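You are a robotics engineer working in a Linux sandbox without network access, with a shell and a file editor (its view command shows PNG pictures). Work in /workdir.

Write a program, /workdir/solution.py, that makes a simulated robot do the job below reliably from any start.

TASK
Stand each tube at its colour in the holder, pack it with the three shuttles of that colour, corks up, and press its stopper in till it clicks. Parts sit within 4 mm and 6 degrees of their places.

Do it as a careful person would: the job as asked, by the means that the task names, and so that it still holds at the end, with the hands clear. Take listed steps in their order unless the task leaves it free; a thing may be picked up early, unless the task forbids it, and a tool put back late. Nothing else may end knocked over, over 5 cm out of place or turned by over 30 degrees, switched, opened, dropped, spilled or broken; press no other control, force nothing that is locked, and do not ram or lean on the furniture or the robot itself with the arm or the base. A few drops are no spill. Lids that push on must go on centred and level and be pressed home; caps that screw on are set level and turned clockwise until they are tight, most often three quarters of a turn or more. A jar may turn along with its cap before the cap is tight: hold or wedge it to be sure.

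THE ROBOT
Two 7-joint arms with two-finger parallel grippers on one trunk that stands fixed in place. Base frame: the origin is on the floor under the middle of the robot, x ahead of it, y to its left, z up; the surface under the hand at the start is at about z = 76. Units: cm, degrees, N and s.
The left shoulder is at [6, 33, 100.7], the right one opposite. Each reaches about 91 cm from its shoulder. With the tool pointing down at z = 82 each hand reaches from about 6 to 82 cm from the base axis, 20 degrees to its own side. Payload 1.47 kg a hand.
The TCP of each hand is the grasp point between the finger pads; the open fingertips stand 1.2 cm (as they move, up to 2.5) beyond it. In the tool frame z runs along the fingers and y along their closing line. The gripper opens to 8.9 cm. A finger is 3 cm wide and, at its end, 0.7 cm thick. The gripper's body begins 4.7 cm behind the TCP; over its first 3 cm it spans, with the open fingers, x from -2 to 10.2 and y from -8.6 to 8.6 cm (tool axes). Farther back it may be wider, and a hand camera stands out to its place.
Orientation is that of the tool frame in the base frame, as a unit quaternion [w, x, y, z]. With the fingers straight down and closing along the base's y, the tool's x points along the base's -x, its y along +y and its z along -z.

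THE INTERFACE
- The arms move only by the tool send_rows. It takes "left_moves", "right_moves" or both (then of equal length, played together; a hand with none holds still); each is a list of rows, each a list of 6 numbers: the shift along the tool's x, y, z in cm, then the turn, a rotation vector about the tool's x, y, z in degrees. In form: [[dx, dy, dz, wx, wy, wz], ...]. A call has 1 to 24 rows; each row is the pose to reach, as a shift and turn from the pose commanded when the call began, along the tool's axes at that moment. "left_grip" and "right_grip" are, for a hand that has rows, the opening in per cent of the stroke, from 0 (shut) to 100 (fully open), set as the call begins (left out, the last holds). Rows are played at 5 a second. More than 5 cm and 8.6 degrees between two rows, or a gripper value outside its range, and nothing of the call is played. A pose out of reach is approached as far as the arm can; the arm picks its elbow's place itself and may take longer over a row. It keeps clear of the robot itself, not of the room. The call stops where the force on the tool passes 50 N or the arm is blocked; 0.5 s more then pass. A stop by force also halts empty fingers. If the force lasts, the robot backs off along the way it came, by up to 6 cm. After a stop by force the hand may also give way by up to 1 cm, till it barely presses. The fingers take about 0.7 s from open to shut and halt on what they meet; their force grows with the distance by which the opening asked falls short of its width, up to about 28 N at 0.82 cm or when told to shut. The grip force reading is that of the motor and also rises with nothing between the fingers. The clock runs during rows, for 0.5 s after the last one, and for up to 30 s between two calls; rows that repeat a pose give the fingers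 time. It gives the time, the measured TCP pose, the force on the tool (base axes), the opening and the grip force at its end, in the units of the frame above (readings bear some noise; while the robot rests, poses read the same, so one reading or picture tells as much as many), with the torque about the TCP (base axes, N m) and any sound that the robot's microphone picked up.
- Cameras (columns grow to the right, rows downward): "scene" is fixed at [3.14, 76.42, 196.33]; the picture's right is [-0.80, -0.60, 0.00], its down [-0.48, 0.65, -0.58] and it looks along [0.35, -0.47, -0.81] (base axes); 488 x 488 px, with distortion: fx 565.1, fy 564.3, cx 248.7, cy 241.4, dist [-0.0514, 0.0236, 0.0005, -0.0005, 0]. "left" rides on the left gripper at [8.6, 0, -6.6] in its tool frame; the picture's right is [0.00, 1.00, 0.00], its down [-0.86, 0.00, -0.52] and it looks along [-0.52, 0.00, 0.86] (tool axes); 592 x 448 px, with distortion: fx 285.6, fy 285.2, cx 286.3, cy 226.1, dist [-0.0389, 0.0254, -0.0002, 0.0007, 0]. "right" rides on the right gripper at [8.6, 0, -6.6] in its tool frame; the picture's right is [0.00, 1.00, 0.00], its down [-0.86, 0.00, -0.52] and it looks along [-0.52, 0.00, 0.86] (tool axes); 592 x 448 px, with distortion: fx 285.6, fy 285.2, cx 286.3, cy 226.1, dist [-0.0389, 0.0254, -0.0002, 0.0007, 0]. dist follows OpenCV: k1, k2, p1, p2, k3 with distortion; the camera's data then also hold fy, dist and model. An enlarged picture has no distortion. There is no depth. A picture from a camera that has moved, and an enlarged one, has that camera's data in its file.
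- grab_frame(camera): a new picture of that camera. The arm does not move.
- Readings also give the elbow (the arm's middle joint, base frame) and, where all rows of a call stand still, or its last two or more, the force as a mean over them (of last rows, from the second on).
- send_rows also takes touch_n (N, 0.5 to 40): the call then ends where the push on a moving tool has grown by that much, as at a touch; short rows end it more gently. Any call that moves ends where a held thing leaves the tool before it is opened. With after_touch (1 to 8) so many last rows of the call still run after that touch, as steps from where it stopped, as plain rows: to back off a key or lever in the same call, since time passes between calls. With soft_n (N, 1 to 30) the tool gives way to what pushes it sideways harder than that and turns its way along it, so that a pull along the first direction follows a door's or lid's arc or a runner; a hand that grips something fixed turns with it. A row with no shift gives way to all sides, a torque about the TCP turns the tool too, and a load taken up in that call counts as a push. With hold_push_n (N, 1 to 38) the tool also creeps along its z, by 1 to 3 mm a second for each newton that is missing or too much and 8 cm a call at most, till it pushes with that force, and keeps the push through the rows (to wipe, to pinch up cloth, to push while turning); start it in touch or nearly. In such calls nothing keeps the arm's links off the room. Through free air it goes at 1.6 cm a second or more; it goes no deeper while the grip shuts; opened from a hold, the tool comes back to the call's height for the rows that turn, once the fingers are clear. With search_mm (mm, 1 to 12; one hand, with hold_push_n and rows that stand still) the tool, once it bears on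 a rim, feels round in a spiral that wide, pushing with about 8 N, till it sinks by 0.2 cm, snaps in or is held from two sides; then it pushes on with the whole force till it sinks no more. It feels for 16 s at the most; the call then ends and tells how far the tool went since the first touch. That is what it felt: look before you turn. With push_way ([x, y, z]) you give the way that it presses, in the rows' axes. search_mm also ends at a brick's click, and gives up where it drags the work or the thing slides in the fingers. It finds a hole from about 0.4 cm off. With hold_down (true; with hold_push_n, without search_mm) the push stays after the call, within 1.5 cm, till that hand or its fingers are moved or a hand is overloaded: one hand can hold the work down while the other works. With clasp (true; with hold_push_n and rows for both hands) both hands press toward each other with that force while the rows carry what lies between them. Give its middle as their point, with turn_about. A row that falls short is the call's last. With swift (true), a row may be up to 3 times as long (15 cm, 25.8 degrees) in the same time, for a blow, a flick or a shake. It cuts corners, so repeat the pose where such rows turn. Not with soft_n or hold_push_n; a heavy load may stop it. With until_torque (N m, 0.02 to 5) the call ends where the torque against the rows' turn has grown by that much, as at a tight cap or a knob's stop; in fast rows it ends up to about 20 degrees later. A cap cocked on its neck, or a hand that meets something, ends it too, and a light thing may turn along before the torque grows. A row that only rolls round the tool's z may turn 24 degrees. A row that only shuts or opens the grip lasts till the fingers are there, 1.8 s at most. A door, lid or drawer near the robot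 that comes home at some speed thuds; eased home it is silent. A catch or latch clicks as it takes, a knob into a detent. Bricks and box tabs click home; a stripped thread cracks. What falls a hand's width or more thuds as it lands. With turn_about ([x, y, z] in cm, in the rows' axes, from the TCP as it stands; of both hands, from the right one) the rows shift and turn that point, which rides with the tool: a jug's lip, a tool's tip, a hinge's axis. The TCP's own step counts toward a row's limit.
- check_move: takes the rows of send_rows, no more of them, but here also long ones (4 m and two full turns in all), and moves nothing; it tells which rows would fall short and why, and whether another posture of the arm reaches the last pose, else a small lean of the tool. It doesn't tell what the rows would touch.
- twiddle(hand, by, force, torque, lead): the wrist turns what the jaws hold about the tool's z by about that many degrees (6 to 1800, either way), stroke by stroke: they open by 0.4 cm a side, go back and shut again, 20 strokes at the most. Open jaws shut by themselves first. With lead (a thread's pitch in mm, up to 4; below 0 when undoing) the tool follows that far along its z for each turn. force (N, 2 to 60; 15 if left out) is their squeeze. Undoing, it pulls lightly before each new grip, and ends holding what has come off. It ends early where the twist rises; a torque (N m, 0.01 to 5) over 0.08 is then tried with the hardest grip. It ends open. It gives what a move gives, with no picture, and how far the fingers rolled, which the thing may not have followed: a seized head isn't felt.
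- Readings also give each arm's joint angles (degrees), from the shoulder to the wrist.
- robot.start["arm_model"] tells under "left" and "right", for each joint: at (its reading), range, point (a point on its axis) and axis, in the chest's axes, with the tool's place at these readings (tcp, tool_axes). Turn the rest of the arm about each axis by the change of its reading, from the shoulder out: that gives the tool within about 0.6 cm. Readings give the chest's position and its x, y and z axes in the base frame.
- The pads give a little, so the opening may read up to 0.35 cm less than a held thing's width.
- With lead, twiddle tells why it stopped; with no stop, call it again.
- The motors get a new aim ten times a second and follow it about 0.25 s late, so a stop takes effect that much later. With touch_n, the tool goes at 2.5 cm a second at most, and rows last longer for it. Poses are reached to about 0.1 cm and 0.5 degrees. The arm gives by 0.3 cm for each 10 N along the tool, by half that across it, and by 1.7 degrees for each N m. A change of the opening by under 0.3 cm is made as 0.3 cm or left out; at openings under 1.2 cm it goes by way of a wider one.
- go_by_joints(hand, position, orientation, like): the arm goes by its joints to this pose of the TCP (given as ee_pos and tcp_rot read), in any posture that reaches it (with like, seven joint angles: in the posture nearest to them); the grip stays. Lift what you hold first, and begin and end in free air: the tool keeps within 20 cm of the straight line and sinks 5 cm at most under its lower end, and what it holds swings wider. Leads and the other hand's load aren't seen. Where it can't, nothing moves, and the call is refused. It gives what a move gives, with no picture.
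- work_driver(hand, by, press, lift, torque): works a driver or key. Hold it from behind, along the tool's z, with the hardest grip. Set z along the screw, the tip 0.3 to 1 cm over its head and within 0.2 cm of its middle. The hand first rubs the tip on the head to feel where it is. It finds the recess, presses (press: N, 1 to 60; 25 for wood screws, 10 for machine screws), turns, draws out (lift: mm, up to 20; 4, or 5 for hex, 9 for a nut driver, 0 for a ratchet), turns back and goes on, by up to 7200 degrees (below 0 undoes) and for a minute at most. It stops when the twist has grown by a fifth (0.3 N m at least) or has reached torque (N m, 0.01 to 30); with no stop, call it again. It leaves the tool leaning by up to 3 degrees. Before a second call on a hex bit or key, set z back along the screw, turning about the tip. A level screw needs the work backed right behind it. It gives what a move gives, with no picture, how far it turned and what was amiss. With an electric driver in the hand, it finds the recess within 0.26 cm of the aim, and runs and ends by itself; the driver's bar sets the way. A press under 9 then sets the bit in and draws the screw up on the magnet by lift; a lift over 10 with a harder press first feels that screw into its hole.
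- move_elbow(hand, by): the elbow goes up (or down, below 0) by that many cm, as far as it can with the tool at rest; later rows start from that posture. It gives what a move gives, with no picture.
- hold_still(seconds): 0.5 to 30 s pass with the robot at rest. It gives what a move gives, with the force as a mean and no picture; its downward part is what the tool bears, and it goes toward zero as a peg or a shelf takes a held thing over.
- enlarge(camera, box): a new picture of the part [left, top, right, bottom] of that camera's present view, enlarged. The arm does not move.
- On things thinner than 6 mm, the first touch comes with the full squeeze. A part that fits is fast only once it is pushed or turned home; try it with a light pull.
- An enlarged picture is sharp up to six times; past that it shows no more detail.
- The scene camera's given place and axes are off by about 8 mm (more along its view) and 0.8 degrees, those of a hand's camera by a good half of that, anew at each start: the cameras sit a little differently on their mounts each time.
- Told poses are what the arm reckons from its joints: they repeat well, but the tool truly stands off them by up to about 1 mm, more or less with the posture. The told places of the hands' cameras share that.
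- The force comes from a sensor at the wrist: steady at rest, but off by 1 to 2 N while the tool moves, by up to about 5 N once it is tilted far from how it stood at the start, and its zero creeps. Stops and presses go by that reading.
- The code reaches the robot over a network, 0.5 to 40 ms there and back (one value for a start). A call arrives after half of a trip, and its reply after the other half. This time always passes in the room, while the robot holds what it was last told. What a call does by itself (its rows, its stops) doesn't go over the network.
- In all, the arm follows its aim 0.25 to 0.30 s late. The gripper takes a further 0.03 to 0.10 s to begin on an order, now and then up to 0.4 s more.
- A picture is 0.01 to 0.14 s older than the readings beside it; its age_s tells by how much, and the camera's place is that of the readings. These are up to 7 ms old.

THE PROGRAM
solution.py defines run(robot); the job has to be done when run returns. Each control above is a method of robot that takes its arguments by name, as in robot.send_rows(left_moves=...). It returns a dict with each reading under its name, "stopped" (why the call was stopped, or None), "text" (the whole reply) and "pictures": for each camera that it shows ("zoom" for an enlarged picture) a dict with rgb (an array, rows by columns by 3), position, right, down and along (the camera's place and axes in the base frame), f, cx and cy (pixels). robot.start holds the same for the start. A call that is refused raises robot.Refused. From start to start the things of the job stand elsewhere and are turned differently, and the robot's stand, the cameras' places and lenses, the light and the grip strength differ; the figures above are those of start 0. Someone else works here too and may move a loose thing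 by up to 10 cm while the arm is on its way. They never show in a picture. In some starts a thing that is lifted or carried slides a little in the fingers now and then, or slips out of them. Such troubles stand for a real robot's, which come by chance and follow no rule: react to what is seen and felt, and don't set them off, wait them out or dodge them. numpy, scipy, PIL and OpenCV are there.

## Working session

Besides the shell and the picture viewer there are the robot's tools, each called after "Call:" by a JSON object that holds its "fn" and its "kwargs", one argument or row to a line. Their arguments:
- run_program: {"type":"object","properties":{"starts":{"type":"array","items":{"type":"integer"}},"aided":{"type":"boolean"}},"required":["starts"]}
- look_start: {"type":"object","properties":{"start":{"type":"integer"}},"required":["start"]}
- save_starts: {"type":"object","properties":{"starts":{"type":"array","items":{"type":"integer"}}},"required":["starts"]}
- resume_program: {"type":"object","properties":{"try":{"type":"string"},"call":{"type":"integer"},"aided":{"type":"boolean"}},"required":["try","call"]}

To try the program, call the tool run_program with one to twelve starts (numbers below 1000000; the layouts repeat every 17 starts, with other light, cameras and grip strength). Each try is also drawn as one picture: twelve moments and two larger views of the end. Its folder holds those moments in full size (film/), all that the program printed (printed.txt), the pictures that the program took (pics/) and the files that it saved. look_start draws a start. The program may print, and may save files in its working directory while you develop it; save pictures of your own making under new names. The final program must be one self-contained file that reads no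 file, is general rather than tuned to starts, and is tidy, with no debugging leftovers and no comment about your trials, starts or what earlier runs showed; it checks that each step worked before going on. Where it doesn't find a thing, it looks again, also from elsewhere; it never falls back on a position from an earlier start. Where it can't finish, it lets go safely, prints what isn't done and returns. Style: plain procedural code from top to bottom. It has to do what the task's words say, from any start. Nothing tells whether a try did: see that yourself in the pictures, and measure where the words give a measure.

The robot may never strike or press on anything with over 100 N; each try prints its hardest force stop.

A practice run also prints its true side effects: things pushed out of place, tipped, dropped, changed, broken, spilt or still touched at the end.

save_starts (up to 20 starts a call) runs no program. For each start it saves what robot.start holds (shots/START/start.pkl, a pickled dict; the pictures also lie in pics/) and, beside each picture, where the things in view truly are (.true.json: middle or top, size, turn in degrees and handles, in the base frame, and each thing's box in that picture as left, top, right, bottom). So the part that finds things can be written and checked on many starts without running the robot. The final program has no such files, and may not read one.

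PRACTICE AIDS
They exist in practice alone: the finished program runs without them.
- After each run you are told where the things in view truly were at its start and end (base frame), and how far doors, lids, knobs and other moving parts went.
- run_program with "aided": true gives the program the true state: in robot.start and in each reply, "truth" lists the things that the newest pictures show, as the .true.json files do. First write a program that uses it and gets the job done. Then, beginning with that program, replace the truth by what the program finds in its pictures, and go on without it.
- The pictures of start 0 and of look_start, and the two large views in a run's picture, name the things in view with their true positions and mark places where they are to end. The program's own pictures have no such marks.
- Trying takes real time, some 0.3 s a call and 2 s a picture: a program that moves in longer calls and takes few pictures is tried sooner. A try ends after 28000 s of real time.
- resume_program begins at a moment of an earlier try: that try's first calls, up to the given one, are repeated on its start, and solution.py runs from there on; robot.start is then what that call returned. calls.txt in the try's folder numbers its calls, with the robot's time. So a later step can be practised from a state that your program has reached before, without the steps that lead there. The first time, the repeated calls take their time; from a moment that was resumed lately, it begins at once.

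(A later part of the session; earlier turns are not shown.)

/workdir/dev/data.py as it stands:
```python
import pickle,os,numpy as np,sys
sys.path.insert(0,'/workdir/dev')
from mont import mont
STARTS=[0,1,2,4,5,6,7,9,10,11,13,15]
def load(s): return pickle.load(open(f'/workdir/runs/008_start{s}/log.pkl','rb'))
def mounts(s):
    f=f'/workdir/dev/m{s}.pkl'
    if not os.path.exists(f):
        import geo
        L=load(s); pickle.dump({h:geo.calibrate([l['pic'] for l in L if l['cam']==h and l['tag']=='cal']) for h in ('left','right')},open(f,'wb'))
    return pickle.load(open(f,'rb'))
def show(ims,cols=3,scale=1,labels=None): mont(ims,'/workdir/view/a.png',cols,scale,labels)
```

```bash
cd /workdir; cat src/c_find.py src/d_motion.py
```

```text
# ---------------------------------------------------------------- finding the parts

def square_to(axis):
    first = unit(np.cross(axis, [0.31, 0.95, 0.07]))
    return first, np.cross(axis, first)


def fan(axis, widest, step):
    """Directions up to so many degrees off an axis, about a step apart."""
    first, second = square_to(axis)
    found = [np.array([axis], float)]
    for tilt in np.radians(np.arange(step, widest + 0.1, step)):
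        t = np.linspace(0, 2 * np.pi, max(int(360 * np.sin(tilt) / step), 1), endpoint=False)[:, None]
        found.append(np.cos(tilt) * axis + np.sin(tilt) * (np.cos(t) * first + np.sin(t) * second))
    return np.concatenate(found)


def lean(axis, towards=UP):
    return np.degrees(np.arccos(np.clip(axis @ towards, -1, 1)))


def shares(views, place, axis, low, high):
    """Of a strip of a part's surface, given by its two edges (height, radius): the shares that
    look red, green, blue and pale."""
    first, second = square_to(axis)
    t = np.linspace(0, 2 * np.pi, 36, endpoint=False)[:, None]
    out = np.cos(t) * first + np.sin(t) * second
    strip = np.linspace(low, high, 5)
    points = place + strip[:, :1, None] * axis + strip[:, 1:, None] * out
    normals = unit((high[0] - low[0]) * out + (low[1] - high[1]) * axis)
    sums, seen = np.zeros(4), 1e-6
    for view in views:
        sight = view["at"] - points
        pixels = project(view, points)
        weight = np.maximum((unit(sight) * normals).sum(-1) - 0.15, 0) * in_sight(view, points, pixels)
        weight = weight * view["focal"][0] / np.linalg.norm(sight, axis=-1)
        rgb = (sample(view["rgb"], pixels).astype(np.float32) + 2) / 257
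        hue, vivid, bright = np.moveaxis(cv2.cvtColor(rgb, cv2.COLOR_RGB2HSV), -1, 0)
        looks = [((hue < 12) | (hue > 335)) & (vivid > 0.42), (abs(hue - 122) < 62) & (vivid > 0.2),
                 (abs(hue - 240) < 35) & (vivid > 0.28), (vivid < 0.35) & (bright > 0.15)]
        sums += (weight * looks).sum((1, 2))
        seen += weight.sum()
    return sums / seen


def judge(kind, views, place, axis):
    """A part at this pose: its colour, and a score from its outline and its surface together."""
    if kind == "tube":
        tint = shares(views, place, axis, (-5, 3.5), (-1, 3.5))
        surface = 1 - shares(views, place, axis, (0, 3.42), (0, 3.28))[:3].sum()
    elif kind == "shuttle":
        tint = shares(views, place, axis, (-0.75, 1.28), (-0.25, 1.28))
        surface = shares(views, place, axis, (0.7, 1.07), (1.2, 0.4))[3]
    elif kind == "stopper":
        tint = np.zeros(4)
        surface = shares(views, place, axis, (0, 3.2), (0, 1.0))[3]
    else:
        tint = shares(views, place, axis, (-2.4, 2.5), (-2.4, 0.5))
        surface = 2 * tint[:3].max()
    second, first = np.sort(tint[:3])[1:]
    colour = COLOURS[tint[:3].argmax()] if first > max(0.15, 2 * second) else None
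    score = agreement(kind, views, place, axis) * min(1.0, 0.3 + surface)
    return dict(kind=kind, place=place, axis=axis, colour=colour, score=score)


def best_fit(kind, views, places, axes, spread, frame=np.eye(3), tries=3):
    """Tries these poses, fits the few best that differ, and gives the fit that the edges bear out best."""
    places, axes = (v.reshape(-1, 3) for v in np.broadcast_arrays(places, axes))
    scores, fits = evidence(kind, views, places, axes, "coarse"), []
    for _ in range(min(tries, len(scores))):
        i = scores.argmax()
        fits.append(refine(kind, views, places[i], axes[i], spread, 0.15, frame))
        scores[np.linalg.norm(places - places[i], axis=1) + 7 * np.linalg.norm(axes - axes[i], axis=1) < 0.3] = -1e9
    return max(fits, key=lambda pose: evidence(kind, views, *pose)[0])


def fit_level(kind, views, spot, half):
    """The best place of an upright part or a mouth whose height is known."""
    places = spot + box_points((-half, -half, 0), (half, half, 0), 0.08)
    return best_fit(kind, views, places, UP, (0.2, 0.2, 0.01, 0.05, 0.05, 1))[0]


def facing(views, spot, count=5):
    """The views that show a spot best."""
    patch = spot + box_points((-2, -2, 0), (2, 2, 0), 2)
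    worth = [in_sight(view, patch, project(view, patch)).mean() * max(unit(view["at"] - spot)[2] - 0.5, 0)
             for view in views]
    return [views[i] for i in np.argsort(worth)[::-1][:count] if worth[i] > 0.03]


def fit_standing(kind, views, spot):
    """The best pose of a part near this spot. It may stand level, or lean on a board's edge."""
    sight = np.mean([(view["at"] - spot) / (view["at"] - spot)[2] for view in views], 0)
    levels = [height - spot[2] for height in LEVELS[kind] if abs(height - spot[2]) < 2]
    fits = [(fit_level(kind, views, spot + level * sight, 0.32), UP) for level in levels]
    margins = [0] * len(fits)
    if kind in ("shuttle", "stopper"):
        (head, body), step = PIECES[kind], 1.5 if kind == "shuttle" else 4
        for level in (-0.7, -0.2, 0.3):
            places = spot + level * sight + box_points((-0.3, -0.3, 0), (0.3, 0.3, 0), 0.1)
            place = best_fit(head, views, places, UP, (0.2, 0.2, 0.15, 0.1, 0.1, 1), tries=1)[0]
            pose = best_fit(body, views, place, fan(UP, 24, step), (0.1, 0.1, 0.1, step, step, 1), tries=1)
            fits.append(refine(kind, views, *pose, (0.1, 0.1, 0.1, 1, 1, 1), 0.1))
            margins.append(2 * len(views) ** 0.5)
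    best = np.argmax([evidence(kind, views, *pose)[0] - margin for pose, margin in zip(fits, margins)])
    return judge(kind, views, *fits[best])


def find_standing(kind, views, middle, half, count):
    """The standing parts of a kind in a level square, the surest first."""
    found = []
    for spot in ring_peaks(views, middle, half, MARKS[kind], count)[0]:
        if facing(views, spot):
            found.append(fit_standing(kind, facing(views, spot), spot))
    return distinct([part for part in found if part["score"] > SURE[kind]])


def distinct(parts):
    kept = []
    for part in sorted(parts, key=lambda part: -part["score"]):
        room = 2.0 if part["kind"] == "shuttle" else 5.0
        if all(np.linalg.norm(part["place"] - other["place"]) > room for other in kept):
            kept.append(part)
    return kept


def blot_out(view, kind, place, axis):
    """The view without what this part covers."""
    first, second = square_to(axis)
    t = np.linspace(0, 2 * np.pi, 36)[:, None]
    points = [place + h * axis + (r + 0.1) * (np.cos(t) * first + np.sin(t) * second)
              for h, r in SHAPES[kind]["profile"]]
    sees = view["sees"].copy()
    cv2.fillConvexPoly(sees, cv2.convexHull(project(view, np.concatenate(points)).astype(np.int32)), 0)
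    return dict(view, sees=sees)


def from_hand(view):
    """The view in the tool's frame."""
    return dict(view, at=view["frame"].T @ (view["at"] - view["tcp"]), axes=view["frame"].T @ view["axes"])


def fit_held(kind, views, held):
    """A part's pose in the tool frame, and its score. It may have slid or swung between the pads."""
    views, (place, axis), (head, body) = [from_hand(view) for view in views], held, PIECES[kind]
    own = np.column_stack([np.cross([0, 1, 0], axis), [0, 1, 0], axis])

    def likelier(piece, stayed, moved):
        gain = evidence(piece, views, *moved)[0] - evidence(piece, views, *stayed)[0]
        return moved if gain > 3 * len(views) ** 0.5 else stayed

    spread = (0.15, 0.15, 0.1, 0.1, 0.1, 1)
    places = place + box_points((-0.75, -0.15, -0.9), (0.75, 0.15, 0.45), 0.15) @ own.T
    place, axis = likelier(head, refine(head, views, place, axis, spread, 0.2, own),
                           best_fit(head, views, places, axis, spread, own))
    spread = (0.01, 0.01, 0.01, 1, 1, 1)
    axes = fan(axis, *{"tube": (12, 0.5), "shuttle": (30, 1), "stopper": (21, 3)}[kind])
    axes = axes[abs(axes[:, 1]) < (0.27 if kind == "shuttle" else 0.02)]
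    place, axis = likelier(body, refine(body, views, place, axis, spread, 0.15, own),
                           best_fit(body, views, place, axes, spread, own, 6))
    return (place, axis), min(agreement(head, views, place, axis), agreement(kind, views, place, axis))


def count_corks(views, mouth):
    """How many shuttles a tube holds, from how deep the top cork is."""
    places = [fit_level("cork", views, np.array([mouth[0], mouth[1], height]), 0.48) for height in CORKS]
    scores = [agreement("cork", views, place, UP) for place in places]
    return (1 + int(np.argmax(scores)) if max(scores) > 0.25 else 0), scores


# ---------------------------------------------------------------- moving an arm

def hand_frame(heading, pitch):
    """The tool's axes with the fingers pitched forward from straight down and the camera ahead."""
    return Rotation.from_euler("ZY", [heading, -pitch], degrees=True).as_matrix() * [1, -1, -1]


def bearing(arm, place):
    off = place - SHOULDER[arm["hand"]]
    return np.degrees(np.arctan2(off[1], off[0]))


def turn_onto(start, goal):
    """The least turn that takes one direction to another."""
    return Rotation.from_rotvec(unit(np.cross(start, goal)) * np.radians(lean(start, goal))).as_matrix()


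def reading(arm, name):
    return arm["reply"][arm["hand"] + "_" + name]


def measured(arm):
    frame = Rotation.from_quat(np.roll(reading(arm, "tcp_rot"), -1)).as_matrix()
    return np.array(reading(arm, "ee_pos"), float), frame


def move(arm, *poses, grip=None, step=4.5, rest=1, **options):
    """Takes the tool through these poses. Tells whether it ended at a touch."""
    path, (at, axes) = [], arm["aim"]
    for place, frame in poses or [arm["aim"]]:
        twist = Rotation.from_matrix(axes.T @ frame).as_rotvec()
        count = int(np.ceil(max(np.linalg.norm(place - at) / step, np.linalg.norm(twist) / 0.14, 1)))
        for share in np.minimum(np.arange(1, count + rest + 1) / count, 1):
            path.append((at + share * (place - at), axes @ Rotation.from_rotvec(share * twist).as_matrix()))
        at, axes = place, frame
    if grip is not None:
        options[arm["hand"] + "_grip"] = grip
    for i in range(0, len(path), 20):
        at, axes = arm["aim"]
        options[arm["hand"] + "_moves"] = [
            (axes.T @ (place - at)).tolist() + Rotation.from_matrix(axes.T @ frame).as_rotvec(degrees=True).tolist()
            for place, frame in path[i:i + 20]]
        arm["reply"] = arm["robot"].send_rows(**options)
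        arm["aim"] = path[i:i + 20][-1]
        stopped = arm["reply"]["stopped"]
        if stopped and "touch_n" in options and "row's line" in stopped:
            arm["aim"] = measured(arm)[0], axes
            return True
        if stopped:
            arm["aim"] = measured(arm)
            raise Setback(stopped)
    return False


def shift(arm, by, **options):
    return move(arm, (arm["aim"][0] + by, arm["aim"][1]), **options)


def squeeze(arm, grip):
    move(arm, grip=grip, rest=3)


def travel(arm, place, frame, hang=3.5, grip=None):
    """Up, across and down to a pose, with what hangs so far under the TCP clear of the tubes. The
    way across keeps to the near side of the table."""
    start, axes = arm["aim"]
    height = max(CLEAR + hang, place[2])
    poses = [(np.array([start[0], start[1], height]), axes)] if start[2] < height - 1 else []
    if abs(place[1] - start[1]) > 12 and abs(place[0] - start[0]) > 4:
        near, far = sorted([start, place], key=lambda p: p[0])
        twist = Rotation.from_matrix(axes.T @ frame).as_rotvec() * (0.2 if far is start else 0.8)
        poses.append((np.array([near[0], far[1], height]), axes @ Rotation.from_rotvec(twist).as_matrix()))
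    poses.append((np.array([place[0], place[1], height]), frame))
    if place[2] < height:
        poses.append((place, frame))
    move(arm, *poses, grip=grip)


def park(arm):
    x, y, z, heading, pitch = SURVEY[0]
    travel(arm, np.array([x, y * SIDE[arm["hand"]], z], float), hand_frame(heading, pitch))


def unfold(robot, hand):
    """Brings an arm from its start to its parking place, with the camera ahead of the fingers."""
    arm = dict(robot=robot, hand=hand, reply=robot.start, mount=None, held=None)
    arm["aim"] = tcp, frame = measured(arm)
    lens = camera(robot.start["pictures"][hand], np.zeros(6))
    arm["lens"] = dict(lens, at=frame.T @ (lens["at"] - tcp), axes=frame.T @ lens["axes"])
    x, y, z, heading, pitch = SURVEY[0]
    place, turned = np.array([x, y * SIDE[hand], z], float), hand_frame(heading, pitch)
    move(arm, (np.array([tcp[0], tcp[1], z]), frame), (place, frame), grip=100)
    arm["reply"] = robot.go_by_joints(hand=hand, position=place.tolist(), like=[-10, -30, 0, 135, 0, 55, 0],
                                      orientation=np.roll(Rotation.from_matrix(turned).as_quat(), 1).tolist())
    arm["aim"] = place, turned
    return arm


def take_picture(arm, spots=None, room=0.0):
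    """A picture with the tool's pose and opening; enlarged round these spots if there are any."""
    if spots is None:
        picture = arm["robot"].grab_frame(camera=arm["hand"])["pictures"][arm["hand"]]
    else:
        tcp, frame = arm["aim"]
        points = np.concatenate([spot + box_points((-room, -room, 0), (room, room, 0), room) for spot in spots])
        pixels = project(arm["lens"], (points - tcp) @ frame)
        size = np.array(arm["lens"]["rgb"].shape[1::-1])
        half = np.minimum(max(np.ptp(pixels, axis=0).max() / 2 + 10, 80), size / 2).astype(int)
        middle = np.clip((pixels.min(0) + pixels.max(0)) / 2, half, size - half).astype(int)
        box = np.r_[middle - half, middle + half].tolist()
        picture = arm["robot"].enlarge(camera=arm["hand"], box=box)["pictures"]["zoom"]
    frame = camera(picture, np.zeros(6))["axes"] @ arm["lens"]["axes"].T
    return picture, picture["position"] - frame @ arm["lens"]["at"], frame, reading(arm, "opening")


def look(arm, *spots, room=4.5):
    picture, *tool = take_picture(arm, spots, room)
    return make_view(picture, arm["mount"], *tool)


# ---------------------------------------------------------------- choosing the hand's pose

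def stretch(arm, tcp, frame):
    """How far the wrist would be from the shoulder."""
    out = tcp - 24.7 * frame[:, 2] - SHOULDER[arm["hand"]]
    return np.linalg.norm(out - 7.6 * unit(out - (out @ frame[:, 2]) * frame[:, 2]))


def strain(arm, frame, *places):
    """The cost of reaching these places: none well inside the arm's range, endless outside it."""
    lengths = [stretch(arm, place, frame) for place in places]
    return max(max(lengths) - 59, 0) * 0.7 if min(lengths) > 22 and max(lengths) < 63.3 else np.inf


def hand_points(opening):
    boxes = finger_boxes(opening)
    boxes += [((-2, -5, -14), (3, 5, -4.5)), ((-5.3, -1.8, -11.7), (-2, 1.8, -8.2)),
              ((3, -2.5, -9.7), (10.8, 2.5, -6.5)), ((-4.5, -4.5, -30), (4.5, 4.5, -14))]
    return np.concatenate([box_points(low, high, 1.6) for low, high in boxes])


def obstacles(job, leave_out=None):
    """What stands on the table, as upright cylinders: x, y, radius, top."""
    found = [(*place[:2], 6.5, HOLDER_TOP) for place in job["sockets"].values()]
    for part in job["parts"]:
        if part is not leave_out:
            profile = np.array(SHAPES[part["kind"]]["profile"])
            for height in np.linspace(profile[0, 0], profile[-1, 0], 8):
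                middle, radius = part["place"] + height * part["axis"], np.interp(height, *profile.T)
                found.append((*middle[:2], radius, middle[2] + radius * np.hypot(*part["axis"][:2])))
    return np.array(found + [(0, 0, 0, 0)])


def clearance(points, cylinders):
    aside = np.hypot(points[:, :1] - cylinders[:, 0], points[:, 1:2] - cylinders[:, 1]) - cylinders[:, 2]
    return np.maximum(aside, points[:, 2:] - cylinders[:, 3]).min()


def grip_offset(kind, pitch):
    """Where the part's origin and axis lie in the tool frame when it is taken at this pitch."""
    frame = hand_frame(0, pitch)
    if kind == "tube":
        return frame.T @ [0, 0, 0.8], frame.T @ UP
    corner = np.array([-1.5 * np.sign(pitch), 0, 2.5])
    return corner + frame.T @ [0.3 * np.sign(pitch), 0, 0.95 if kind == "shuttle" else -0.25], frame.T @ UP


def hand_pose(held, place, axis, heading):
    """The tool's pose that has a held part at this place, with the fingers along this heading."""
    pitch = np.degrees(np.arctan2(held[1][0], -held[1][2]))
    frame = hand_frame(heading, pitch)
    frame = turn_onto(UP, axis) @ turn_onto(frame @ held[1], UP) @ frame
    return place - frame @ held[0], frame


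def best_heading(job, arm, kind, held, place, axis, leave_out):
    """The heading at which the hand reaches a place with most room round it, and what it costs."""
    hand = hand_points(GRIPS[kind]["wide"] * 0.089)
    cylinders = obstacles(job, leave_out)
    cylinders = cylinders[np.linalg.norm(cylinders[:, :2] - place[:2], axis=1) < 32]
    best = np.inf, None
    for swing in (0, 12, -12, 24, -24, 36, -36, 50, -50, 65, -65):
        heading, cost = bearing(arm, place) + swing, abs(swing) / 30
        tcp, frame = hand_pose(held, place, axis, heading)
        high = np.array([tcp[0], tcp[1], max(CLEAR + FOOT[kind] + 1, tcp[2] + 9)])
        cost += strain(arm, frame, tcp, high, high - 8 * unit(frame[:, 0] * [1, 1, 0]))
        if cost < best[0]:
            room = clearance(tcp + hand @ frame.T, cylinders) if len(cylinders) else np.inf
            if room > 0.1:
                best = min(best, (cost + 3 * max(1.2 - room, 0) ** 2, heading))
    return best


def plan_grip(job, part, goal, leave_out):
    """The arm, the part's pose in its hand and the headings for taking it and for putting it at the goal."""
    kind, plans = part["kind"], []
    for arm in job["arms"]:
        for change in (0, 5, -5, 10, -10, 15, 20, -15):
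            held = grip_offset(kind, GRIPS[kind]["pitch"] + change)
            cost = abs(change) / 8 + max(-SIDE[arm["hand"]] * part["place"][1], 0) / 3
            if all(cost < plan[0] for plan in plans):
                taking = best_heading(job, arm, kind, held, part["place"], part["axis"], part)
                putting = best_heading(job, arm, kind, held, goal, UP, leave_out)
                plans.append((cost + taking[0] + putting[0], arm, held, taking[1]))
    cost, *plan = min(plans, key=lambda plan: plan[0])
    if np.isinf(cost):
        raise Setback(f"no hand can take the {kind} to its place")
    return plan
```

```bash
cd /workdir; cat src/e_job.py src/z_dev.py; cat dev/build.sh
```

```text
# ---------------------------------------------------------------- the steps of the job

def survey(job):
    """Looks over the table with both hands and notes where everything is."""
    views, aside = [], [(0, 0), (-4, 5), (2, -5)][job["surveys"] % 3]
    job["surveys"] += 1
    for arm in job["arms"]:
        side, shots = SIDE[arm["hand"]], []
        for x, y, z, heading, pitch in SURVEY:
            place = np.array([x + aside[0], (y + aside[1]) * side, z], float)
            move(arm, (place, hand_frame(heading * side, pitch)), grip=15, rest=2)
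            shots.append(take_picture(arm))
        park(arm)
        if arm["mount"] is None:
            arm["mount"] = calibrate([shot[0] for shot in shots])
        if arm["mount"] is not None:
            views += [make_view(picture, arm["mount"], *tool) for picture, *tool in shots]
    if any(arm["mount"] is None for arm in job["arms"]):
        raise Setback("a hand's camera couldn't be set against the table")

    def search(kind, height, count):
        return find_standing(kind, views, np.array([62, 5, height]), np.array([28, 64]), count)

    for socket in search("socket", HOLDER_TOP, 5)[::-1]:
        if socket["colour"]:
            job["sockets"][socket["colour"]] = socket["place"]
    job["parts"] = (search("tube", BOARD + FOOT["tube"], 5) + search("shuttle", BOARD + FOOT["shuttle"], 18)
                    + search("stopper", BOARD + FOOT["stopper"], 7) + search("stopper", SEATED["stopper"], 3))


def take_arm(job, arm):
    """Parks the other arm if it was the last one at work."""
    if job["busy"] is not None and job["busy"] is not arm:
        park(job["busy"])
    job["busy"] = arm


def at_height(place, height):
    return np.array([place[0], place[1], height])


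def pick_up(job, part, spot, leave_out=None):
    """Looks at a part closely, takes it and lifts it, to go to a spot. Gives the arm that holds it,
    or None if the part turns out to be of another colour."""
    kind, grip = part["kind"], GRIPS[part["kind"]]
    arm, held, heading = plan_grip(job, part, at_height(spot, SEATED[kind]), leave_out)
    take_arm(job, arm)
    tcp, frame = hand_pose(held, part["place"], part["axis"], heading)
    ahead = unit(frame[:, 0] * [1, 1, 0])
    above = at_height(tcp, max(CLEAR + 3.5, tcp[2] + 7))
    travel(arm, above - 7 * ahead + 8 * np.cross(ahead, UP) * SIDE[arm["hand"]], frame, grip=grip["wide"])
    views = [look(arm, part["place"], part["place"] - FOOT[kind] * part["axis"] / 2, room=6)]
    move(arm, (above, frame), (tcp + 6 * UP, frame), step=3)
    views.append(look(arm, part["place"], room=4))
    found = find_standing(kind, views, part["place"], 1.5, 2)
    if not found:
        job["blanks"].append(part["place"])
        raise Setback(f"the {kind} isn't where it was")
    if found[0]["colour"] not in (None, part["colour"]):
        part["colour"] = found[0]["colour"]
        return None
    part.update(place=found[0]["place"], axis=found[0]["axis"])
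    tcp, frame = hand_pose(held, part["place"], part["axis"], heading)
    move(arm, (tcp + 4 * part["axis"], frame))
    if move(arm, (tcp, frame), step=1, touch_n=4) and np.linalg.norm(arm["aim"][0] - tcp) > 0.4:
        raise Setback(f"the fingers met something beside the {kind}")
    view = look(arm, part["place"], part["place"] - FOOT[kind] * part["axis"], room=3.6)
    places = part["place"] + box_points((-0.4, -0.4, 0), (0.4, 0.4, 0), 0.1)
    seen = best_fit(kind, [view], places, part["axis"], (0.2, 0.2, 0.1, 1, 1, 1))
    if agreement(kind, [view], *seen) < 0.25:
        raise Setback(f"the {kind} isn't between the fingers")
    squeeze(arm, grip["shut"])
    if abs(reading(arm, "opening") - grip["width"]) > 0.25:
        raise Setback(f"the fingers didn't close on the {kind}")
    arm["held"] = dict(part=part, pose=held, heading=heading)
    job["parts"] = [other for other in job["parts"] if other is not part]
    shift(arm, 3 * UP, step=1.5, rest=0)
    return arm


def foot_error(view, held, kind, mouth):
    """How far the mouth lies, across, from the foot of the held part."""
    foot = view["tcp"] + view["frame"] @ (held[0] - FOOT[kind] * held[1])
    return (mouth - foot) * [1, 1, 0]


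def line_up(job, arm, target, mouth, leave_out):
    """Brings the held part upright over a socket's or tube's mouth, its foot 0.8 cm above it. Gives
    the mouth's place as it is seen now."""
    grasp, kind = arm["held"], arm["held"]["part"]["kind"]
    stand = FOOT[kind] * UP
    for _ in range(4):
        heading = best_heading(job, arm, kind, grasp["pose"], at_height(mouth, SEATED[kind]), UP, leave_out)[1]
        if heading is None:
            raise Setback(f"no room for the hand at the {target}")
        tcp, frame = hand_pose(grasp["pose"], at_height(mouth, CLEAR) + stand, UP, heading)
        ahead, views = unit(frame[:, 0] * [1, 1, 0]), []
        for offset in (6 * np.cross(ahead, UP) * -SIDE[arm["hand"]] - 7 * ahead, -8 * ahead):
            travel(arm, tcp + offset, frame, hang=tcp[2] - CLEAR)
            views.append(look(arm, mouth, tcp + offset + frame @ grasp["pose"][0], room=4))
        held, score = fit_held(kind, views, grasp["pose"])
        if score < 0.25:
            continue
        swung, grasp["pose"] = lean(held[1], grasp["pose"][1]), held
        views = [blot_out(view, kind, view["tcp"] + frame @ held[0], frame @ held[1]) for view in views]
        spots = ring_peaks(views, mouth, 2.0, MARKS[target], 1)[0]
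        mouth = fit_level(target, views, spots[0] if len(spots) else mouth, 0.48)
        if agreement(target, views, mouth, UP) < 0.35:
            raise Setback(f"the {target} isn't where it was")
        if swung > 6:
            continue
        tcp, frame = hand_pose(held, mouth + stand + 0.8 * UP, UP, heading)
        move(arm, (at_height(tcp, arm["aim"][0][2]), frame), (tcp, frame), step=3)
        view = look(arm, mouth, mouth + stand, room=3.7)
        error = foot_error(view, held, kind, mouth)
        if np.linalg.norm(foot_error(view, fit_held(kind, [view], held)[0], kind, mouth) - error) < 0.25:
            shift(arm, error)
            return mouth
    raise Setback(f"the {kind} couldn't be lined up with the {target}")


def lower_in(job, arm, target, mouth, leave_out, depth, enough, touch):
    """Lowers the held part into a mouth, by this depth or till it touches at least so far in."""
    for nudge in (0, 0, 0.12, -0.12):
        mouth = line_up(job, arm, target, mouth, leave_out)
        if nudge:
            shift(arm, nudge * unit(arm["aim"][1][:, 0] * [1, 1, 0]))
        level = arm["aim"][0][2] - 0.8
        shift(arm, -(depth + 0.8) * UP, step=0.5, touch_n=touch)
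        if level - arm["aim"][0][2] > enough:
            return mouth, level - arm["aim"][0][2]
        shift(arm, 2 * UP)
    raise Setback(f"the part kept catching on the {target}'s edge")


def let_go(arm, grip):
    squeeze(arm, grip)
    arm["held"] = None


def look_down(arm, place, back):
    """A view from above, with the camera so far behind a place."""
    frame = arm["aim"][1]
    spot = place - frame @ arm["lens"]["at"] - back * unit(frame[:, 0] * [1, 1, 0])
    travel(arm, at_height(spot, CLEAR + 4.5), frame, hang=4.5)
    return look(arm, place, room=4.2)


def the_part(job, kind, colour):
    """The loose part of this kind and colour to take next: a sure one before a doubtful one, then the nearest."""
    def doubt(part):
        blanks = sum(np.linalg.norm(part["place"] - place) < 1 for place in job["blanks"])
        return blanks, part["colour"] != colour, part["score"] < SURE[kind] + 0.04, part["place"][0]

    found = [part for part in job["parts"] if part["kind"] == kind and part["colour"] in (colour, None)
             and (kind == "tube" or part["place"][2] < RIM - 5)]
    if not found:
        raise Setback(f"no {kind} found" if colour is None else f"no {colour} {kind} found")
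    return min(found, key=doubt)


def stand_tube(job, colour):
    if colour not in job["sockets"]:
        raise Setback(f"no {colour} socket found")
    arm = None
    while arm is None:
        tube, socket = the_part(job, "tube", colour), job["sockets"][colour]
        if np.linalg.norm((tube["place"] - socket)[:2]) < 0.7:
            return
        arm = pick_up(job, tube, socket)
    job["sockets"][colour] = socket = lower_in(job, arm, "socket", socket, None, 3.0, 1.9, 5)[0]
    let_go(arm, 92)
    views = [look_down(arm, at_height(socket, RIM), 0)]
    place = fit_level("rim", views, at_height(socket, RIM), 0.48)
    if agreement("rim", views, place, UP) < 0.35:
        raise Setback(f"the {colour} tube doesn't stand in its socket")
    job["parts"].append(dict(tube, place=place, axis=UP, colour=colour))


def pack_shuttle(job, colour):
    tube, arm = the_part(job, "tube", colour), None
    while arm is None:
        arm = pick_up(job, the_part(job, "shuttle", colour), tube["place"], tube)
    tube["place"] = mouth = lower_in(job, arm, "rim", at_height(tube["place"], RIM), tube, 6.6, 3.0, 3)[0]
    let_go(arm, 38)
    job["packed"][colour] += 1
    count_corks([look_down(arm, mouth, 1.5), look_down(arm, mouth, -1.5)], mouth)


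def close_tube(job, colour):
    tube = the_part(job, "tube", colour)
    arm = pick_up(job, the_part(job, "stopper", None), tube["place"], tube)
    mouth = lower_in(job, arm, "rim", at_height(tube["place"], RIM), tube, 1.2, 0.3, 4)[0]
    clicked = "snap" in arm["reply"]["text"]
    for _ in range(14):
        shift(arm, -0.3 * UP)
        clicked = clicked or "snap" in arm["reply"]["text"]
        if reading(arm, "contact_force")[2] > (24 if clicked else 36):
            break
    shift(arm, (measured(arm)[0][2] - arm["aim"][0][2]) * UP)
    if not clicked:
        raise Setback(f"the {colour} tube's stopper didn't click")
    let_go(arm, 48)
    job["closed"].add(colour)
    job["parts"] += find_standing("stopper", [look_down(arm, mouth, 0)], at_height(mouth, SEATED["stopper"]), 1.0, 1)


def clear_hands(job):
    """After a setback: puts back what a hand still holds, and parks the arms."""
    arm = job["busy"]
    if arm is None:
        return
    held, arm["held"] = arm["held"], None
    if held and abs(reading(arm, "opening") - GRIPS[held["part"]["kind"]]["width"]) < 0.15:
        part = held["part"]
        tcp, frame = hand_pose(held["pose"], part["place"], part["axis"], held["heading"])
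        travel(arm, tcp + 2 * UP, frame, hang=FOOT[part["kind"]] + 2)
        shift(arm, -2.2 * UP, step=0.5, touch_n=3)
    squeeze(arm, min(reading(arm, "opening") / 0.089 + 16, 100))
    park(arm)
    job["busy"] = None


def run(robot):
    job = dict(arms=[unfold(robot, hand) for hand in SIDE], busy=None, sockets={}, parts=[], surveys=0, blanks=[],
               packed=dict.fromkeys(COLOURS, 0), closed=set())
    best, idle = -1, 0
    while idle < 2:
        try:
            clear_hands(job)
            survey(job)
            for colour in COLOURS:
                stand_tube(job, colour)
            for layer in range(3):
                for colour in COLOURS:
                    if job["packed"][colour] == layer:
                        pack_shuttle(job, colour)
            for colour in COLOURS:
                if colour not in job["closed"]:
                    close_tube(job, colour)
            break
        except Setback as why:
            progress = sum(job["packed"].values()) + len(job["closed"]) - sum(p["place"][2] < RIM - 0.2 for p in job["parts"] if p["kind"] == "tube") + 3
            best, idle = max(best, progress), 0 if progress > best else idle + 1
    else:
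        print("not done:", job["packed"], job["closed"])
    clear_hands(job)


# ---- dev wrapper
import pickle, sys, time, traceback
_LOG, _OUT, _STATE = [], [], dict(n=0, call=0, reply={})
_run = run
def _say(*a): _OUT.append(f"[{_STATE['call']} t{_STATE['reply'].get('time', 0):.0f} p{_STATE['n']}] " + " ".join(str(x) for x in a))
def _fmt(v):
    if isinstance(v, dict) and "kind" in v: return f"<{v['kind']} {v['colour']} {np.round(v['place'], 2)} lean {lean(v['axis']):.1f} s{v['score']:.2f}>"
    if isinstance(v, dict): return v.get("hand", "{}")
    if isinstance(v, tuple) and len(v) == 2 and all(getattr(x, "shape", 0) == (3,) for x in v): return f"{np.round(v[0], 2)} p{np.degrees(np.arctan2(v[1][0], -v[1][2])):.1f} r{np.degrees(v[1][1]):.1f}"
    if isinstance(v, (list, tuple)): return "[" + ", ".join(_fmt(x) for x in v) + "]"
    if isinstance(v, np.ndarray): return str(np.round(v, 2)) if v.size < 7 else "M"
    if isinstance(v, (float, np.floating)): return f"{v:.2f}"
    return str(v)
class _Proxy:
    def __init__(s, r): s._r = r; s.start = r.start; s.Refused = r.Refused
    def __getattr__(s, name):
        def f(**kw):
            r = getattr(s._r, name)(**kw); _STATE["call"] += 1
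            pics = {k: {a: b for a, b in p.items() if a != "rgb"} for k, p in (r.get("pictures") or {}).items()}
            if pics: _STATE["n"] += 1
            if "time" in r: _STATE["reply"] = r
            stack = [f.name for f in traceback.extract_stack()[:-1] if not f.name.startswith(("_", "<"))]
            _LOG.append(dict(call=_STATE["call"], name=name, kw=kw, pics=pics, n=_STATE["n"], stack=stack[-6:], now={k: v for k, v in r.items() if k not in ("pictures", "text")}, heard=[l for l in r["text"].split("\n") if "heard" in l]))
            if r.get("stopped") and "row's line" not in r["stopped"]: _say("STOP", r["stopped"])
            if _LOG[-1]["heard"]: _say(_LOG[-1]["heard"])
            return r
        return f
def _trace(name, args=True):
    g = globals().get(name)
    if g is None: return
    def _w(*a, **k):
        if args == "pre": _say(">>", name, *[_fmt(x) for x in a[1:]])
        t = time.process_time()
        r = g(*a, **k)
        if args != "pre" and not (name == "find_standing" and len(a[1]) > 3): _say(name, *([_fmt(x) for x in a if isinstance(x, str)] if args else []), "->", _fmt(r))
        if name == "calibrate": _STATE.setdefault("mounts", []).append(r)
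        if name == "survey": _say("world", "%.1fs" % (time.process_time() - t), {k: v.round(2) for k, v in a[0]["sockets"].items()}, *["\n      " + _fmt(p) for p in a[0]["parts"]])
        _LOG.append(dict(fn=name, call=_STATE["call"], n=_STATE["n"], res=r if name in ("fit_held", "line_up", "lower_in", "count_corks", "find_standing") else None, args=[x for x in a if isinstance(x, (str, tuple, np.ndarray))]))
        return r
    _w.__name__ = name
    globals()[name] = _w
for _n in ("stand_tube", "pack_shuttle", "close_tube", "survey", "pick_up", "clear_hands", "set_right"): _trace(_n, "pre")
for _n in ("calibrate", "plan_grip", "fit_held", "line_up", "lower_in", "count_corks", "find_standing"): _trace(_n)
def _sb(self, *a):
    Exception.__init__(self, *a); _say("SETBACK", *a); _STATE.setdefault("sb", []).append(str(a[0])[:40])
Setback.__init__ = _sb
def run(robot):
    try: _run(_Proxy(robot))
    except Exception: _say(traceback.format_exc()); print(traceback.format_exc()[-120:])
    print(_STATE.get("sb", [])[:6])
    pickle.dump(dict(log=_LOG, mounts=_STATE.get("mounts"), start={k: v for k, v in robot.start.items() if k != "pictures"}), open("log.pkl", "wb")); open("out.txt", "w").write("\n".join(_OUT) + "\n")
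#!/bin/bash
cd /workdir/src
if [ "$1" = final ]; then cat [a-y]_*.py > ../solution.py; else cat [a-z]_*.py > ../solution.py; fi
python3 -m py_compile ../solution.py && wc -l ../solution.py
```

```bash
cd /workdir; ls dev runs | head -100; cat dev/kin.py; cat dev/t19.py; cat dev/sumr.py; cat dev/t21.py; cat dev/rl.py
```

```text
dev:
base0.py
base1.py
build.sh
cal0.py
data.py
ex1.py
ex2.py
ex3.py
ex4.py
ex5.py
geo.py
kin.py
lib.py
m0.pkl
m1.pkl
m10.pkl
m11.pkl
m13.pkl
m15.pkl
m2.pkl
m4.pkl
m5.pkl
m6.pkl
m7.pkl
m9.pkl
mont.py
o.sh
rl.py
sumr.py
t1.py
t10.py
t11.py
t12.py
t13.py
t14.py
t15.py
t16.py
t17.py
t18.py
t19.py
t2.py
t20.py
t21.py
t3.py
t4.py
t5.py
t6.py
t7.py
t8.py
t9.py
x3.pkl

runs:
002_start3
003_start9
004_start3
005_start3
006_start3
007_start0
007_start1
007_start2
007_start4
008_start0
008_start1
008_start10
008_start11
008_start13
008_start15
008_start2
008_start4
008_start5
008_start6
008_start7
008_start9
009_start0
009_start1
009_start2
009_start3
009_start4
009_start5
009_start6
009_start7
010_start0
011_start0
011_start3
011_start9
012_start1
013_start100
013_start101
013_start102
013_start103
013_start104
013_start105
013_start106
013_start107
013_start108
013_start109
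013_start110
013_start111
import numpy as np, pickle
from scipy.spatial.transform import Rotation as Rot
from scipy.optimize import least_squares
d=pickle.load(open('/workdir/shots/0/start.pkl','rb'))
M=d['arm_model']; chest=np.array(d['chest position'])
def fk(hand,q,all=False):
    m=M[hand]; R=np.eye(3); t=np.zeros(3); pts=[]
    for i in range(7):
        a=np.array(m['axis'][i]); a=a/np.linalg.norm(a); p=np.array(m['point'][i])
        pts.append(R@p+t+chest)
        Ri=Rot.from_rotvec(a*np.radians(q[i]-m['at'][i])).as_matrix()
        t=t+R@(p-Ri@p); R=R@Ri
    P=R@np.array(m['tcp'])+t+chest; A=R@np.array(m['tool_axes']).T
    return (P,A,pts) if all else (P,A)
def frame(psi,th):
    psi,th=np.radians([psi,th])
    z=np.array([np.sin(th)*np.cos(psi),np.sin(th)*np.sin(psi),-np.cos(th)])
    x=np.array([np.cos(th)*np.cos(psi),np.cos(th)*np.sin(psi),np.sin(th)])
    return np.column_stack([x,np.cross(z,x),z])
def ik(hand,p,R,q0):
    r=np.array(M[hand]['range'])
    def f(q):
        P,A=fk(hand,q)
        return np.r_[P-p,Rot.from_matrix(R.T@A).as_rotvec()*30,(q-q0)*0.001,q[2]*0.003]
    s=least_squares(f,q0,bounds=(r[:,0],r[:,1]))
    return s.x,np.linalg.norm(s.fun[:6])
if __name__=='__main__':
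    for h in ['left','right']:
        P,A,pts=fk(h,[0,0,0,90,0,90,0],True); print(h,P.round(1),A.round(2),np.array(pts).round(1))
    for h,p,psi,th in [('left',[55,20,105],0,35),('right',[55,-20,105],0,35),('right',[71.4,19.7,103],39,45),('right',[71.4,19.7,103],39,50),('right',[46,-30,85],0,35),('right',[46,-30,85],0,45),('left',[46,55,79],0,30),('left',[45,14,95],-20,30),('right',[80,-42,85],0,30)]:
        q,e=ik(h,np.array(p,float),frame(psi,th),np.array([0,0,0,110,0,60,0.]))
        print(h,p,psi,th,q.round(0),round(e,2))
from rl import *
r=Run(sys.argv[1]); h=sys.argv[2]; a,b=int(sys.argv[3]),int(sys.argv[4])
for l in r.log:
    if 'now' in l and a<=l['call']<=b and 'time' in l['now']: n=l['now']; print(l['call'],l['stack'][-3][:8],l['stack'][-2][:6],n[h+'_ee_pos'],[round(x) for x in n[h+'_joint angles']],[round(x) for x in n[h+'_elbow']],n[h+'_opening'],n[h+'_contact_force'],(n['stopped'] or '')[:25])
import sys,glob,re
for d in sorted(glob.glob(f'/workdir/runs/{sys.argv[1]}*')):
    try: L=open(d+'/out.txt').read().split('\n')
    except FileNotFoundError: print(d,'no log'); continue
    o=[];ups=0;cnt=''
    for l in L:
        m=re.match(r'\[(\d+) t\d+ p(\d+)\] (.*)',l)
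        if not m: continue
        c,p,t=m.groups()
        if t.startswith('>> pick_up'): ups=0
        if t.startswith('line_up'):
            ups+=1
            if ups==2: o.append(f'{p}:catch')
        if t.startswith('SETBACK'): o.append(f'{c}/{p}:'+re.sub(r'stopped in |the |; .*','',t[8:])[:44])
        if t.startswith('count_corks'): cnt+=re.search(r'\d',t).group()
    print(d.split('start')[1],cnt,'; '.join(o))
from rl import *
for d in sorted(glob.glob(f'/workdir/runs/{sys.argv[1]}*')):
    r=Run(os.path.basename(d)); calls={l['call']:l for l in r.log if 'now' in l}; o=[]
    for l in r.fns('line_up'):
        c=calls[l['call']]; 
        if 'pack_shuttle' not in c['stack']: continue
        h='left' if 'left_moves' in c['kw'] else 'right'; now=c['now']; tcp,F,_=tool(now,h)
        fh=[f for f in r.fns('fit_held') if f['call']<=l['call']]; held=fh[-2]['res'][0]; n=fh[-1]['n']
        sh=min(truths(now,'shuttle'),key=lambda t:np.linalg.norm(t['centre']-tcp)); tb=min(truths(now,'tube'),key=lambda t:np.linalg.norm((t['centre']-tcp)[:2]))
        a=unit(F[:,0]*[1,1,0]); B=np.array([a,np.cross(UP,a)])
        nxt=calls[l['call']+1]; nxt=nxt if nxt['kw'].get('touch_n') else calls[l['call']+2]; ok=nxt['now'][h+'_ee_pos'][2]<tcp[2]-3
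        e=B@(np.array(sh['centre'])-tb['centre']); m=B@(l['res']-tb['centre'])
        o.append(f"{'' if ok else 'X'}{n}:{e[0]*10:.0f},{e[1]*10:.0f}/{sh['tilt']}{'t' if tb['tilt'] else ''}")
    print(d[-3:],*o)
from lib import *
import glob
class Run:
    def __init__(s,name):
        s.dir=glob.glob(f'/workdir/runs/{name}')[0]; d=pickle.load(open(s.dir+'/log.pkl','rb')); s.log=d['log']; s.start=d['start']
        s.X=dict(zip(('left','right'),d['mounts'] or [])); s.shots={}; now=s.start
        s.files=sorted(f for f in glob.glob(s.dir+'/pics/*.png') if not os.path.basename(f).startswith('000'))
        for l in s.log:
            if 'now' not in l: continue
            if 'time' in l['now']: now=l['now']
            if l['pics']: s.shots[l['n']]=dict(l,now=dict(now,truth=l['now'].get('truth',[])),cam=l['kw']['camera'])
    def pic(s,n):
        l=s.shots[n]; p=dict(list(l['pics'].values())[0]); p['rgb']=np.ascontiguousarray(cv2.imread(s.files[n-1])[...,::-1]); return p
    def view(s,n):
        l=s.shots[n]; h=l['cam']; p=s.pic(n)
        if not hasattr(s,'lens'):
            import json; s.lens={}
            for g in SIDE:
                q=json.load(open(f'{s.dir}/pics/000_{g}.json')); A=np.column_stack([q['right'],q['down'],q['along']]); t,R,_=tool(s.start,g); s.lens[g]=(R.T@(q['position']-t),R.T@A)
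        R=camera(p,np.zeros(6))['axes']@s.lens[h][1].T
        return make_view(p,s.X[h],p['position']-R@s.lens[h][0],R,l['now'][h+'_opening'])
    def fns(s,name): return [l for l in s.log if l.get('fn')==name]
    def truth(s,n,kind): return truths(s.shots[n]['now'],kind)
if __name__=='__main__':
    r=Run(sys.argv[1]); idx=eval(sys.argv[2]); ims=[]
    for n in idx:
        v=r.view(n); it=[]
        for l in r.fns('fit_held'):
            if l['n']==n: (p,a),sc=l['res']; it.append((l['args'][0],v['tcp']+v['frame']@p,v['frame']@a))
        im=overlay(v,it); k=float(sys.argv[4])/max(im.shape); ims.append(cv2.resize(im,None,fx=k,fy=k,interpolation=cv2.INTER_AREA))
    show(ims,int(sys.argv[3]),1,[f"{n} {r.shots[n]['stack'][-3]}" for n in idx])
```

```bash
cd /workdir; python3 dev/sumr.py 013; cd dev; grep -n "SETBACK\|>> " ../runs/013_start105/out.txt | cut -c1-150 | head -80
```

```text
100 010222333 116/42:shuttle isn't between fingers
101 010222333 204/74:shuttle isn't between fingers
102 111222333 64:catch; 86:catch; 105:catch; 343/121:row 20 (right hand): arm was blocked (forear; 357/126:row 2 (right hand): arm was blocked (forearm; 379/136:row 11 (right hand): arm was blocked (forear
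103 010222333 223/81:shuttle isn't where it was
104 000222333 56:catch; 169/61:shuttle isn't between fingers
105 0 48:catch; 156/54:part kept catching on rim's edge; 73:catch; 229/79:part kept catching on rim's edge; 261/91:fingers met something beside shuttle
106 110222333 
107 111222333 182/66:shuttle isn't between fingers; 272/100:no green shuttle found
108 000221333 40:catch; 128/45:row 7 (right hand): held thing left tool; 284/103:no green shuttle found; 340/124:row 19 (right hand): held thing left tool
109 101222333 
110 000202333 
111 010222 91/33:shuttle isn't where it was; 209/77:shuttle isn't where it was; 106:catch; 291/108:row 20 (right hand): arm was blocked (forear; 293/108:row 2 (right hand): arm was blocked (forearm; 295/108:row 2 (right hand): arm was blocked; 297/108:row 2 (right hand): arm was blocked
1:[4 t13 p0] >> clear_hands
2:[4 t13 p0] >> survey
22:[26 t38 p10] >> stand_tube red
23:[26 t38 p10] >> pick_up <tube red [69.17 30.85 92.  ] lean 0.0 s0.63> [55.88  4.52 79.6 ]
30:[46 t94 p17] >> stand_tube green
31:[46 t94 p17] >> pick_up <tube green [69.28 21.33 92.  ] lean 0.0 s0.68> [74.81  2.84 79.6 ]
38:[66 t118 p24] >> stand_tube blue
39:[66 t118 p24] >> pick_up <tube blue [69.06 40.34 92.  ] lean 0.0 s0.68> [65.36  3.69 79.6 ]
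46:[86 t145 p31] >> pack_shuttle red
47:[86 t145 p31] >> pick_up <shuttle red [ 54.97 -40.76  83.96] lean 12.6 s0.50> [55.94  4.65 92.4 ] <tube red [55.94  4.65 92.4 ] lean 0.0 s0.63>
55:[109 t178 p39] >> pack_shuttle green
56:[109 t178 p39] >> pick_up <shuttle green [ 60.12 -23.36  84.2 ] lean 0.0 s0.51> [74.81  2.86 92.4 ] <tube green [74.81  2.86 92.4 ] lean 0.0 s0.68>
71:[156 t230 p54] SETBACK the part kept catching on the rim's edge
72:[156 t230 p54] >> clear_hands
73:[160 t241 p54] >> survey
89:[182 t264 p64] >> stand_tube red
90:[182 t264 p64] >> stand_tube green
91:[182 t264 p64] >> stand_tube blue
92:[182 t264 p64] >> pack_shuttle green
93:[182 t264 p64] >> pick_up <shuttle green [ 59.53 -23.12  84.2 ] lean 0.0 s0.51> [74.88  2.9  92.4 ] <tube green [74.88  2.9  92.4 ] lean 0.0 s0.71>
108:[229 t346 p79] SETBACK the part kept catching on the rim's edge
109:[229 t346 p79] >> clear_hands
110:[233 t357 p79] >> survey
125:[255 t382 p89] >> stand_tube red
126:[255 t382 p89] >> stand_tube green
127:[255 t382 p89] >> stand_tube blue
128:[255 t382 p89] >> pack_shuttle green
129:[255 t382 p89] >> pick_up <shuttle green [ 58.28 -22.86  84.2 ] lean 0.0 s0.50> [74.69  2.87 92.4 ] <tube green [74.69  2.87 92.4 ] lean 0.0 s0.66
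132:[261 t421 p91] SETBACK the fingers met something beside the shuttle
133:[261 t421 p91] >> clear_hands
```

```bash
cd /workdir/dev; python3 t21.py 013; cat t7.py; cat lib.py
```

```text
100 37:-1,-1/1 58:1,0/1 66:1,-0/0 74:0,0/0 82:0,1/1 90:0,0/1 98:0,0/1 106:0,0/1 114:1,-0/1
101 37:0,0/0 45:0,0/1 53:0,0/0 61:0,0/0 69:1,-0/0 90:0,0/0 98:-0,1/0 106:1,-0/0 114:0,-1/0
102 37:2,1/0 45:1,1/0 53:0,0/0 X61:1,1/0 X64:1,1/0 67:1,-0/0 75:-1,1/0 X83:-1,1/0 86:0,0/0 94:1,1/0 X102:-1,1/0 X105:0,0/0 X108:-0,1/1 111:1,1/0 119:-1,-1/0
103 37:-1,-1/0 45:0,0/0 53:0,0/0 61:-1,-0/0 69:1,-0/0 77:0,0/0 97:-1,1/0 105:1,-0/1 113:0,-1/0
104 37:1,0/1 45:0,1/0 X53:-2,3/1 56:0,0/1 77:1,1/1 88:1,1/1 102:0,1/1 110:1,0/0 118:1,-0/0 126:0,0/1
105 37:0,0/0 45:-10,-39/0 48:-16,19/1 51:59,-5/2 54:-8,-43/1 70:-14,-42/1 73:-21,16/0 76:-24,41/1 X79:-11,-41/1
106 37:0,0/0 45:0,0/0 53:1,-1/0 61:1,-1/0 69:0,0/0 77:-0,1/0 85:-0,-1/0 93:1,0/0 101:1,1/0
107 37:0,0/0 45:1,1/0 53:0,0/0 61:0,0/0 82:1,-1/0 90:-1,-1/0 98:-1,1/0 116:-0,1/0 124:1,1/2
108 X37:0,0/1 40:0,1/1 61:-0,1/0 69:0,0/0 77:1,-0/0 85:-0,1/0 93:-1,-1/1 101:-1,0/0 119:1,1/0 140:-1,-1/1
109 37:0,0/0 45:0,0/0 53:0,0/0 64:0,0/0 72:-1,-1/0 80:1,-0/0 88:0,0/0 96:0,0/0 104:0,0/0
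110 37:0,0/0 45:1,-0/0 53:-1,-0/0 61:0,0/0 69:0,0/0 77:-1,-1/0 85:-1,1/0 93:-1,-1/0 101:-1,-1/0
111 49:-1,-1/0 57:0,0/1 65:0,0/0 73:1,-1/1 93:1,0/0 X101:1,2/1 106:1,1/1
from lib import *
import json,glob
for s in range(17):
    T=dict(truth=[])
    for f in glob.glob(f'/workdir/shots/{s}/pics/*scene*.true.json'):
        d=json.load(open(f)); T['truth']+=d if isinstance(d,list) else d.get('things',d.get('truth'))
    job=dict(arms=[dict(hand=h) for h in SIDE],blanks=[]); t1=time.time()
    job['sockets']={t['name']:t['p'] for t in truths(T,'socket')}
    job['parts']=[dict(kind=k,place=t['p'],axis=UP,score=1,colour=([c for c in COLOURS if c in t['name']]+[None])[0]) for k in OFFS for t in truths(T,k)]; pl=[]; n=len(job['parts'])
    def plan(p,g,lo):
        try: a,held,hd=plan_grip(job,p,at_height(g,SEATED[p['kind']]),lo); pl.append('%s%d/%d'%(a['hand'][0],round(np.degrees(np.arctan2(held[1][0],-held[1][2]))),round(hd-bearing(a,p['place']))))
        except Setback: pl.append('XXX')
    for c in COLOURS:
        t=the_part(job,'tube',c); plan(t,job['sockets'][c],None); t['place']=at_height(job['sockets'][c],RIM)
    for k,cs in (('shuttle',COLOURS*3),('stopper',COLOURS)):
      for c in cs:
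        t=the_part(job,'tube',c)
        try: p=the_part(job,k,c if k=='shuttle' else None)
        except Setback: continue
        plan(p,t['place'],t); job['parts']=[q for q in job['parts'] if q is not p]
    print(s,n,*pl)
import sys,time
from data import *
for f in sorted(x[:-3] for x in os.listdir('/workdir/src') if x[0] in 'abcdefgh' and x.endswith('.py')):
    if os.path.exists(f'/workdir/src/{f}.py'): exec(compile(open(f'/workdir/src/{f}.py').read(),f+'.py','exec'))
np.set_printoptions(precision=2,suppress=True,linewidth=200)
def tool(now,h):
    w,x,y,z=now[h+'_tcp_rot']; return np.array(now[h+'_ee_pos']),Rotation.from_quat([x,y,z,w]).as_matrix(),now[h+'_opening']
def V(l,X): return make_view(l['pic'],X[l['cam']],*tool(l['now'],l['cam']))
def overlay(v,items,s=1,mask=True):
    im=cv2.resize((255*(v['rgb']/255.)**0.8).astype(np.uint8),None,fx=s,fy=s,interpolation=cv2.INTER_CUBIC)
    if mask:
        e=cv2.resize(np.float32(v['sees']>100),None,fx=s,fy=s,interpolation=cv2.INTER_NEAREST); im[cv2.Canny((e*255).astype(np.uint8),50,100)>0]=(0,255,255)
    for it in items:
        kind,p,a=it[:3]
        P,T,W=outline(kind,v,np.array(p,float)[None],np.array(a,float)[None],1)
        for u,w in zip(project(v,P[0]),W[0]):
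            if w>0: cv2.circle(im,tuple(np.round(((u+0.5)*s-0.5)*16).astype(int)),14,it[3] if len(it)>3 else (0,255,0),-1,cv2.LINE_AA,4)
    return im
def crop(im,v,p,r,s=1,size=300):
    u=(project(v,np.array(p,float))+0.5)*s-0.5; k=r*v['focal'][0]/max((np.array(p)-v['at'])@v['axes'][:,2],1)*s; z=size/2/k
    return cv2.warpAffine(im,np.array([[z,0,size/2-z*u[0]],[0,z,size/2-z*u[1]]]),(size,size),flags=cv2.INTER_AREA)
OFFS={'tube':7.6,'shuttle':3.05,'stopper':-0.1}
def kind_of(t):
    n=t['name']; return 'holder' if 'holder' in n else 'stopper' if 'stopper' in n else 'shuttle' if 'shuttle' in n and 'band' in n else 'tube' if 'short' in n else None
def truths(now,kind):
    if kind=='socket':
        H=[t for t in now['truth'] if kind_of(t)=='holder'][0]; ax=np.array([np.cos(np.radians(H['yaw'])),np.sin(np.radians(H['yaw'])),0])
        return [dict(name=c,p=np.array([*H['centre'][:2],79.6])+k*9.5*ax,tilt=0,centre=np.array([*H['centre'][:2],79.6])+k*9.5*ax) for c,k in (('green',-1),('blue',0),('red',1))]
    return [dict(t,p=np.array(t['centre'])+UP*OFFS[kind]) for t in now['truth'] if kind_of(t)==kind]
def alltruth(L):
    T=[]
    for l in L:
        for t in l['now']['truth']:
            if not any(t['name']==u['name'] and np.allclose(t['centre'],u['centre'],atol=0.5) for u in T): T.append(t)
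    return dict(truth=T)
```

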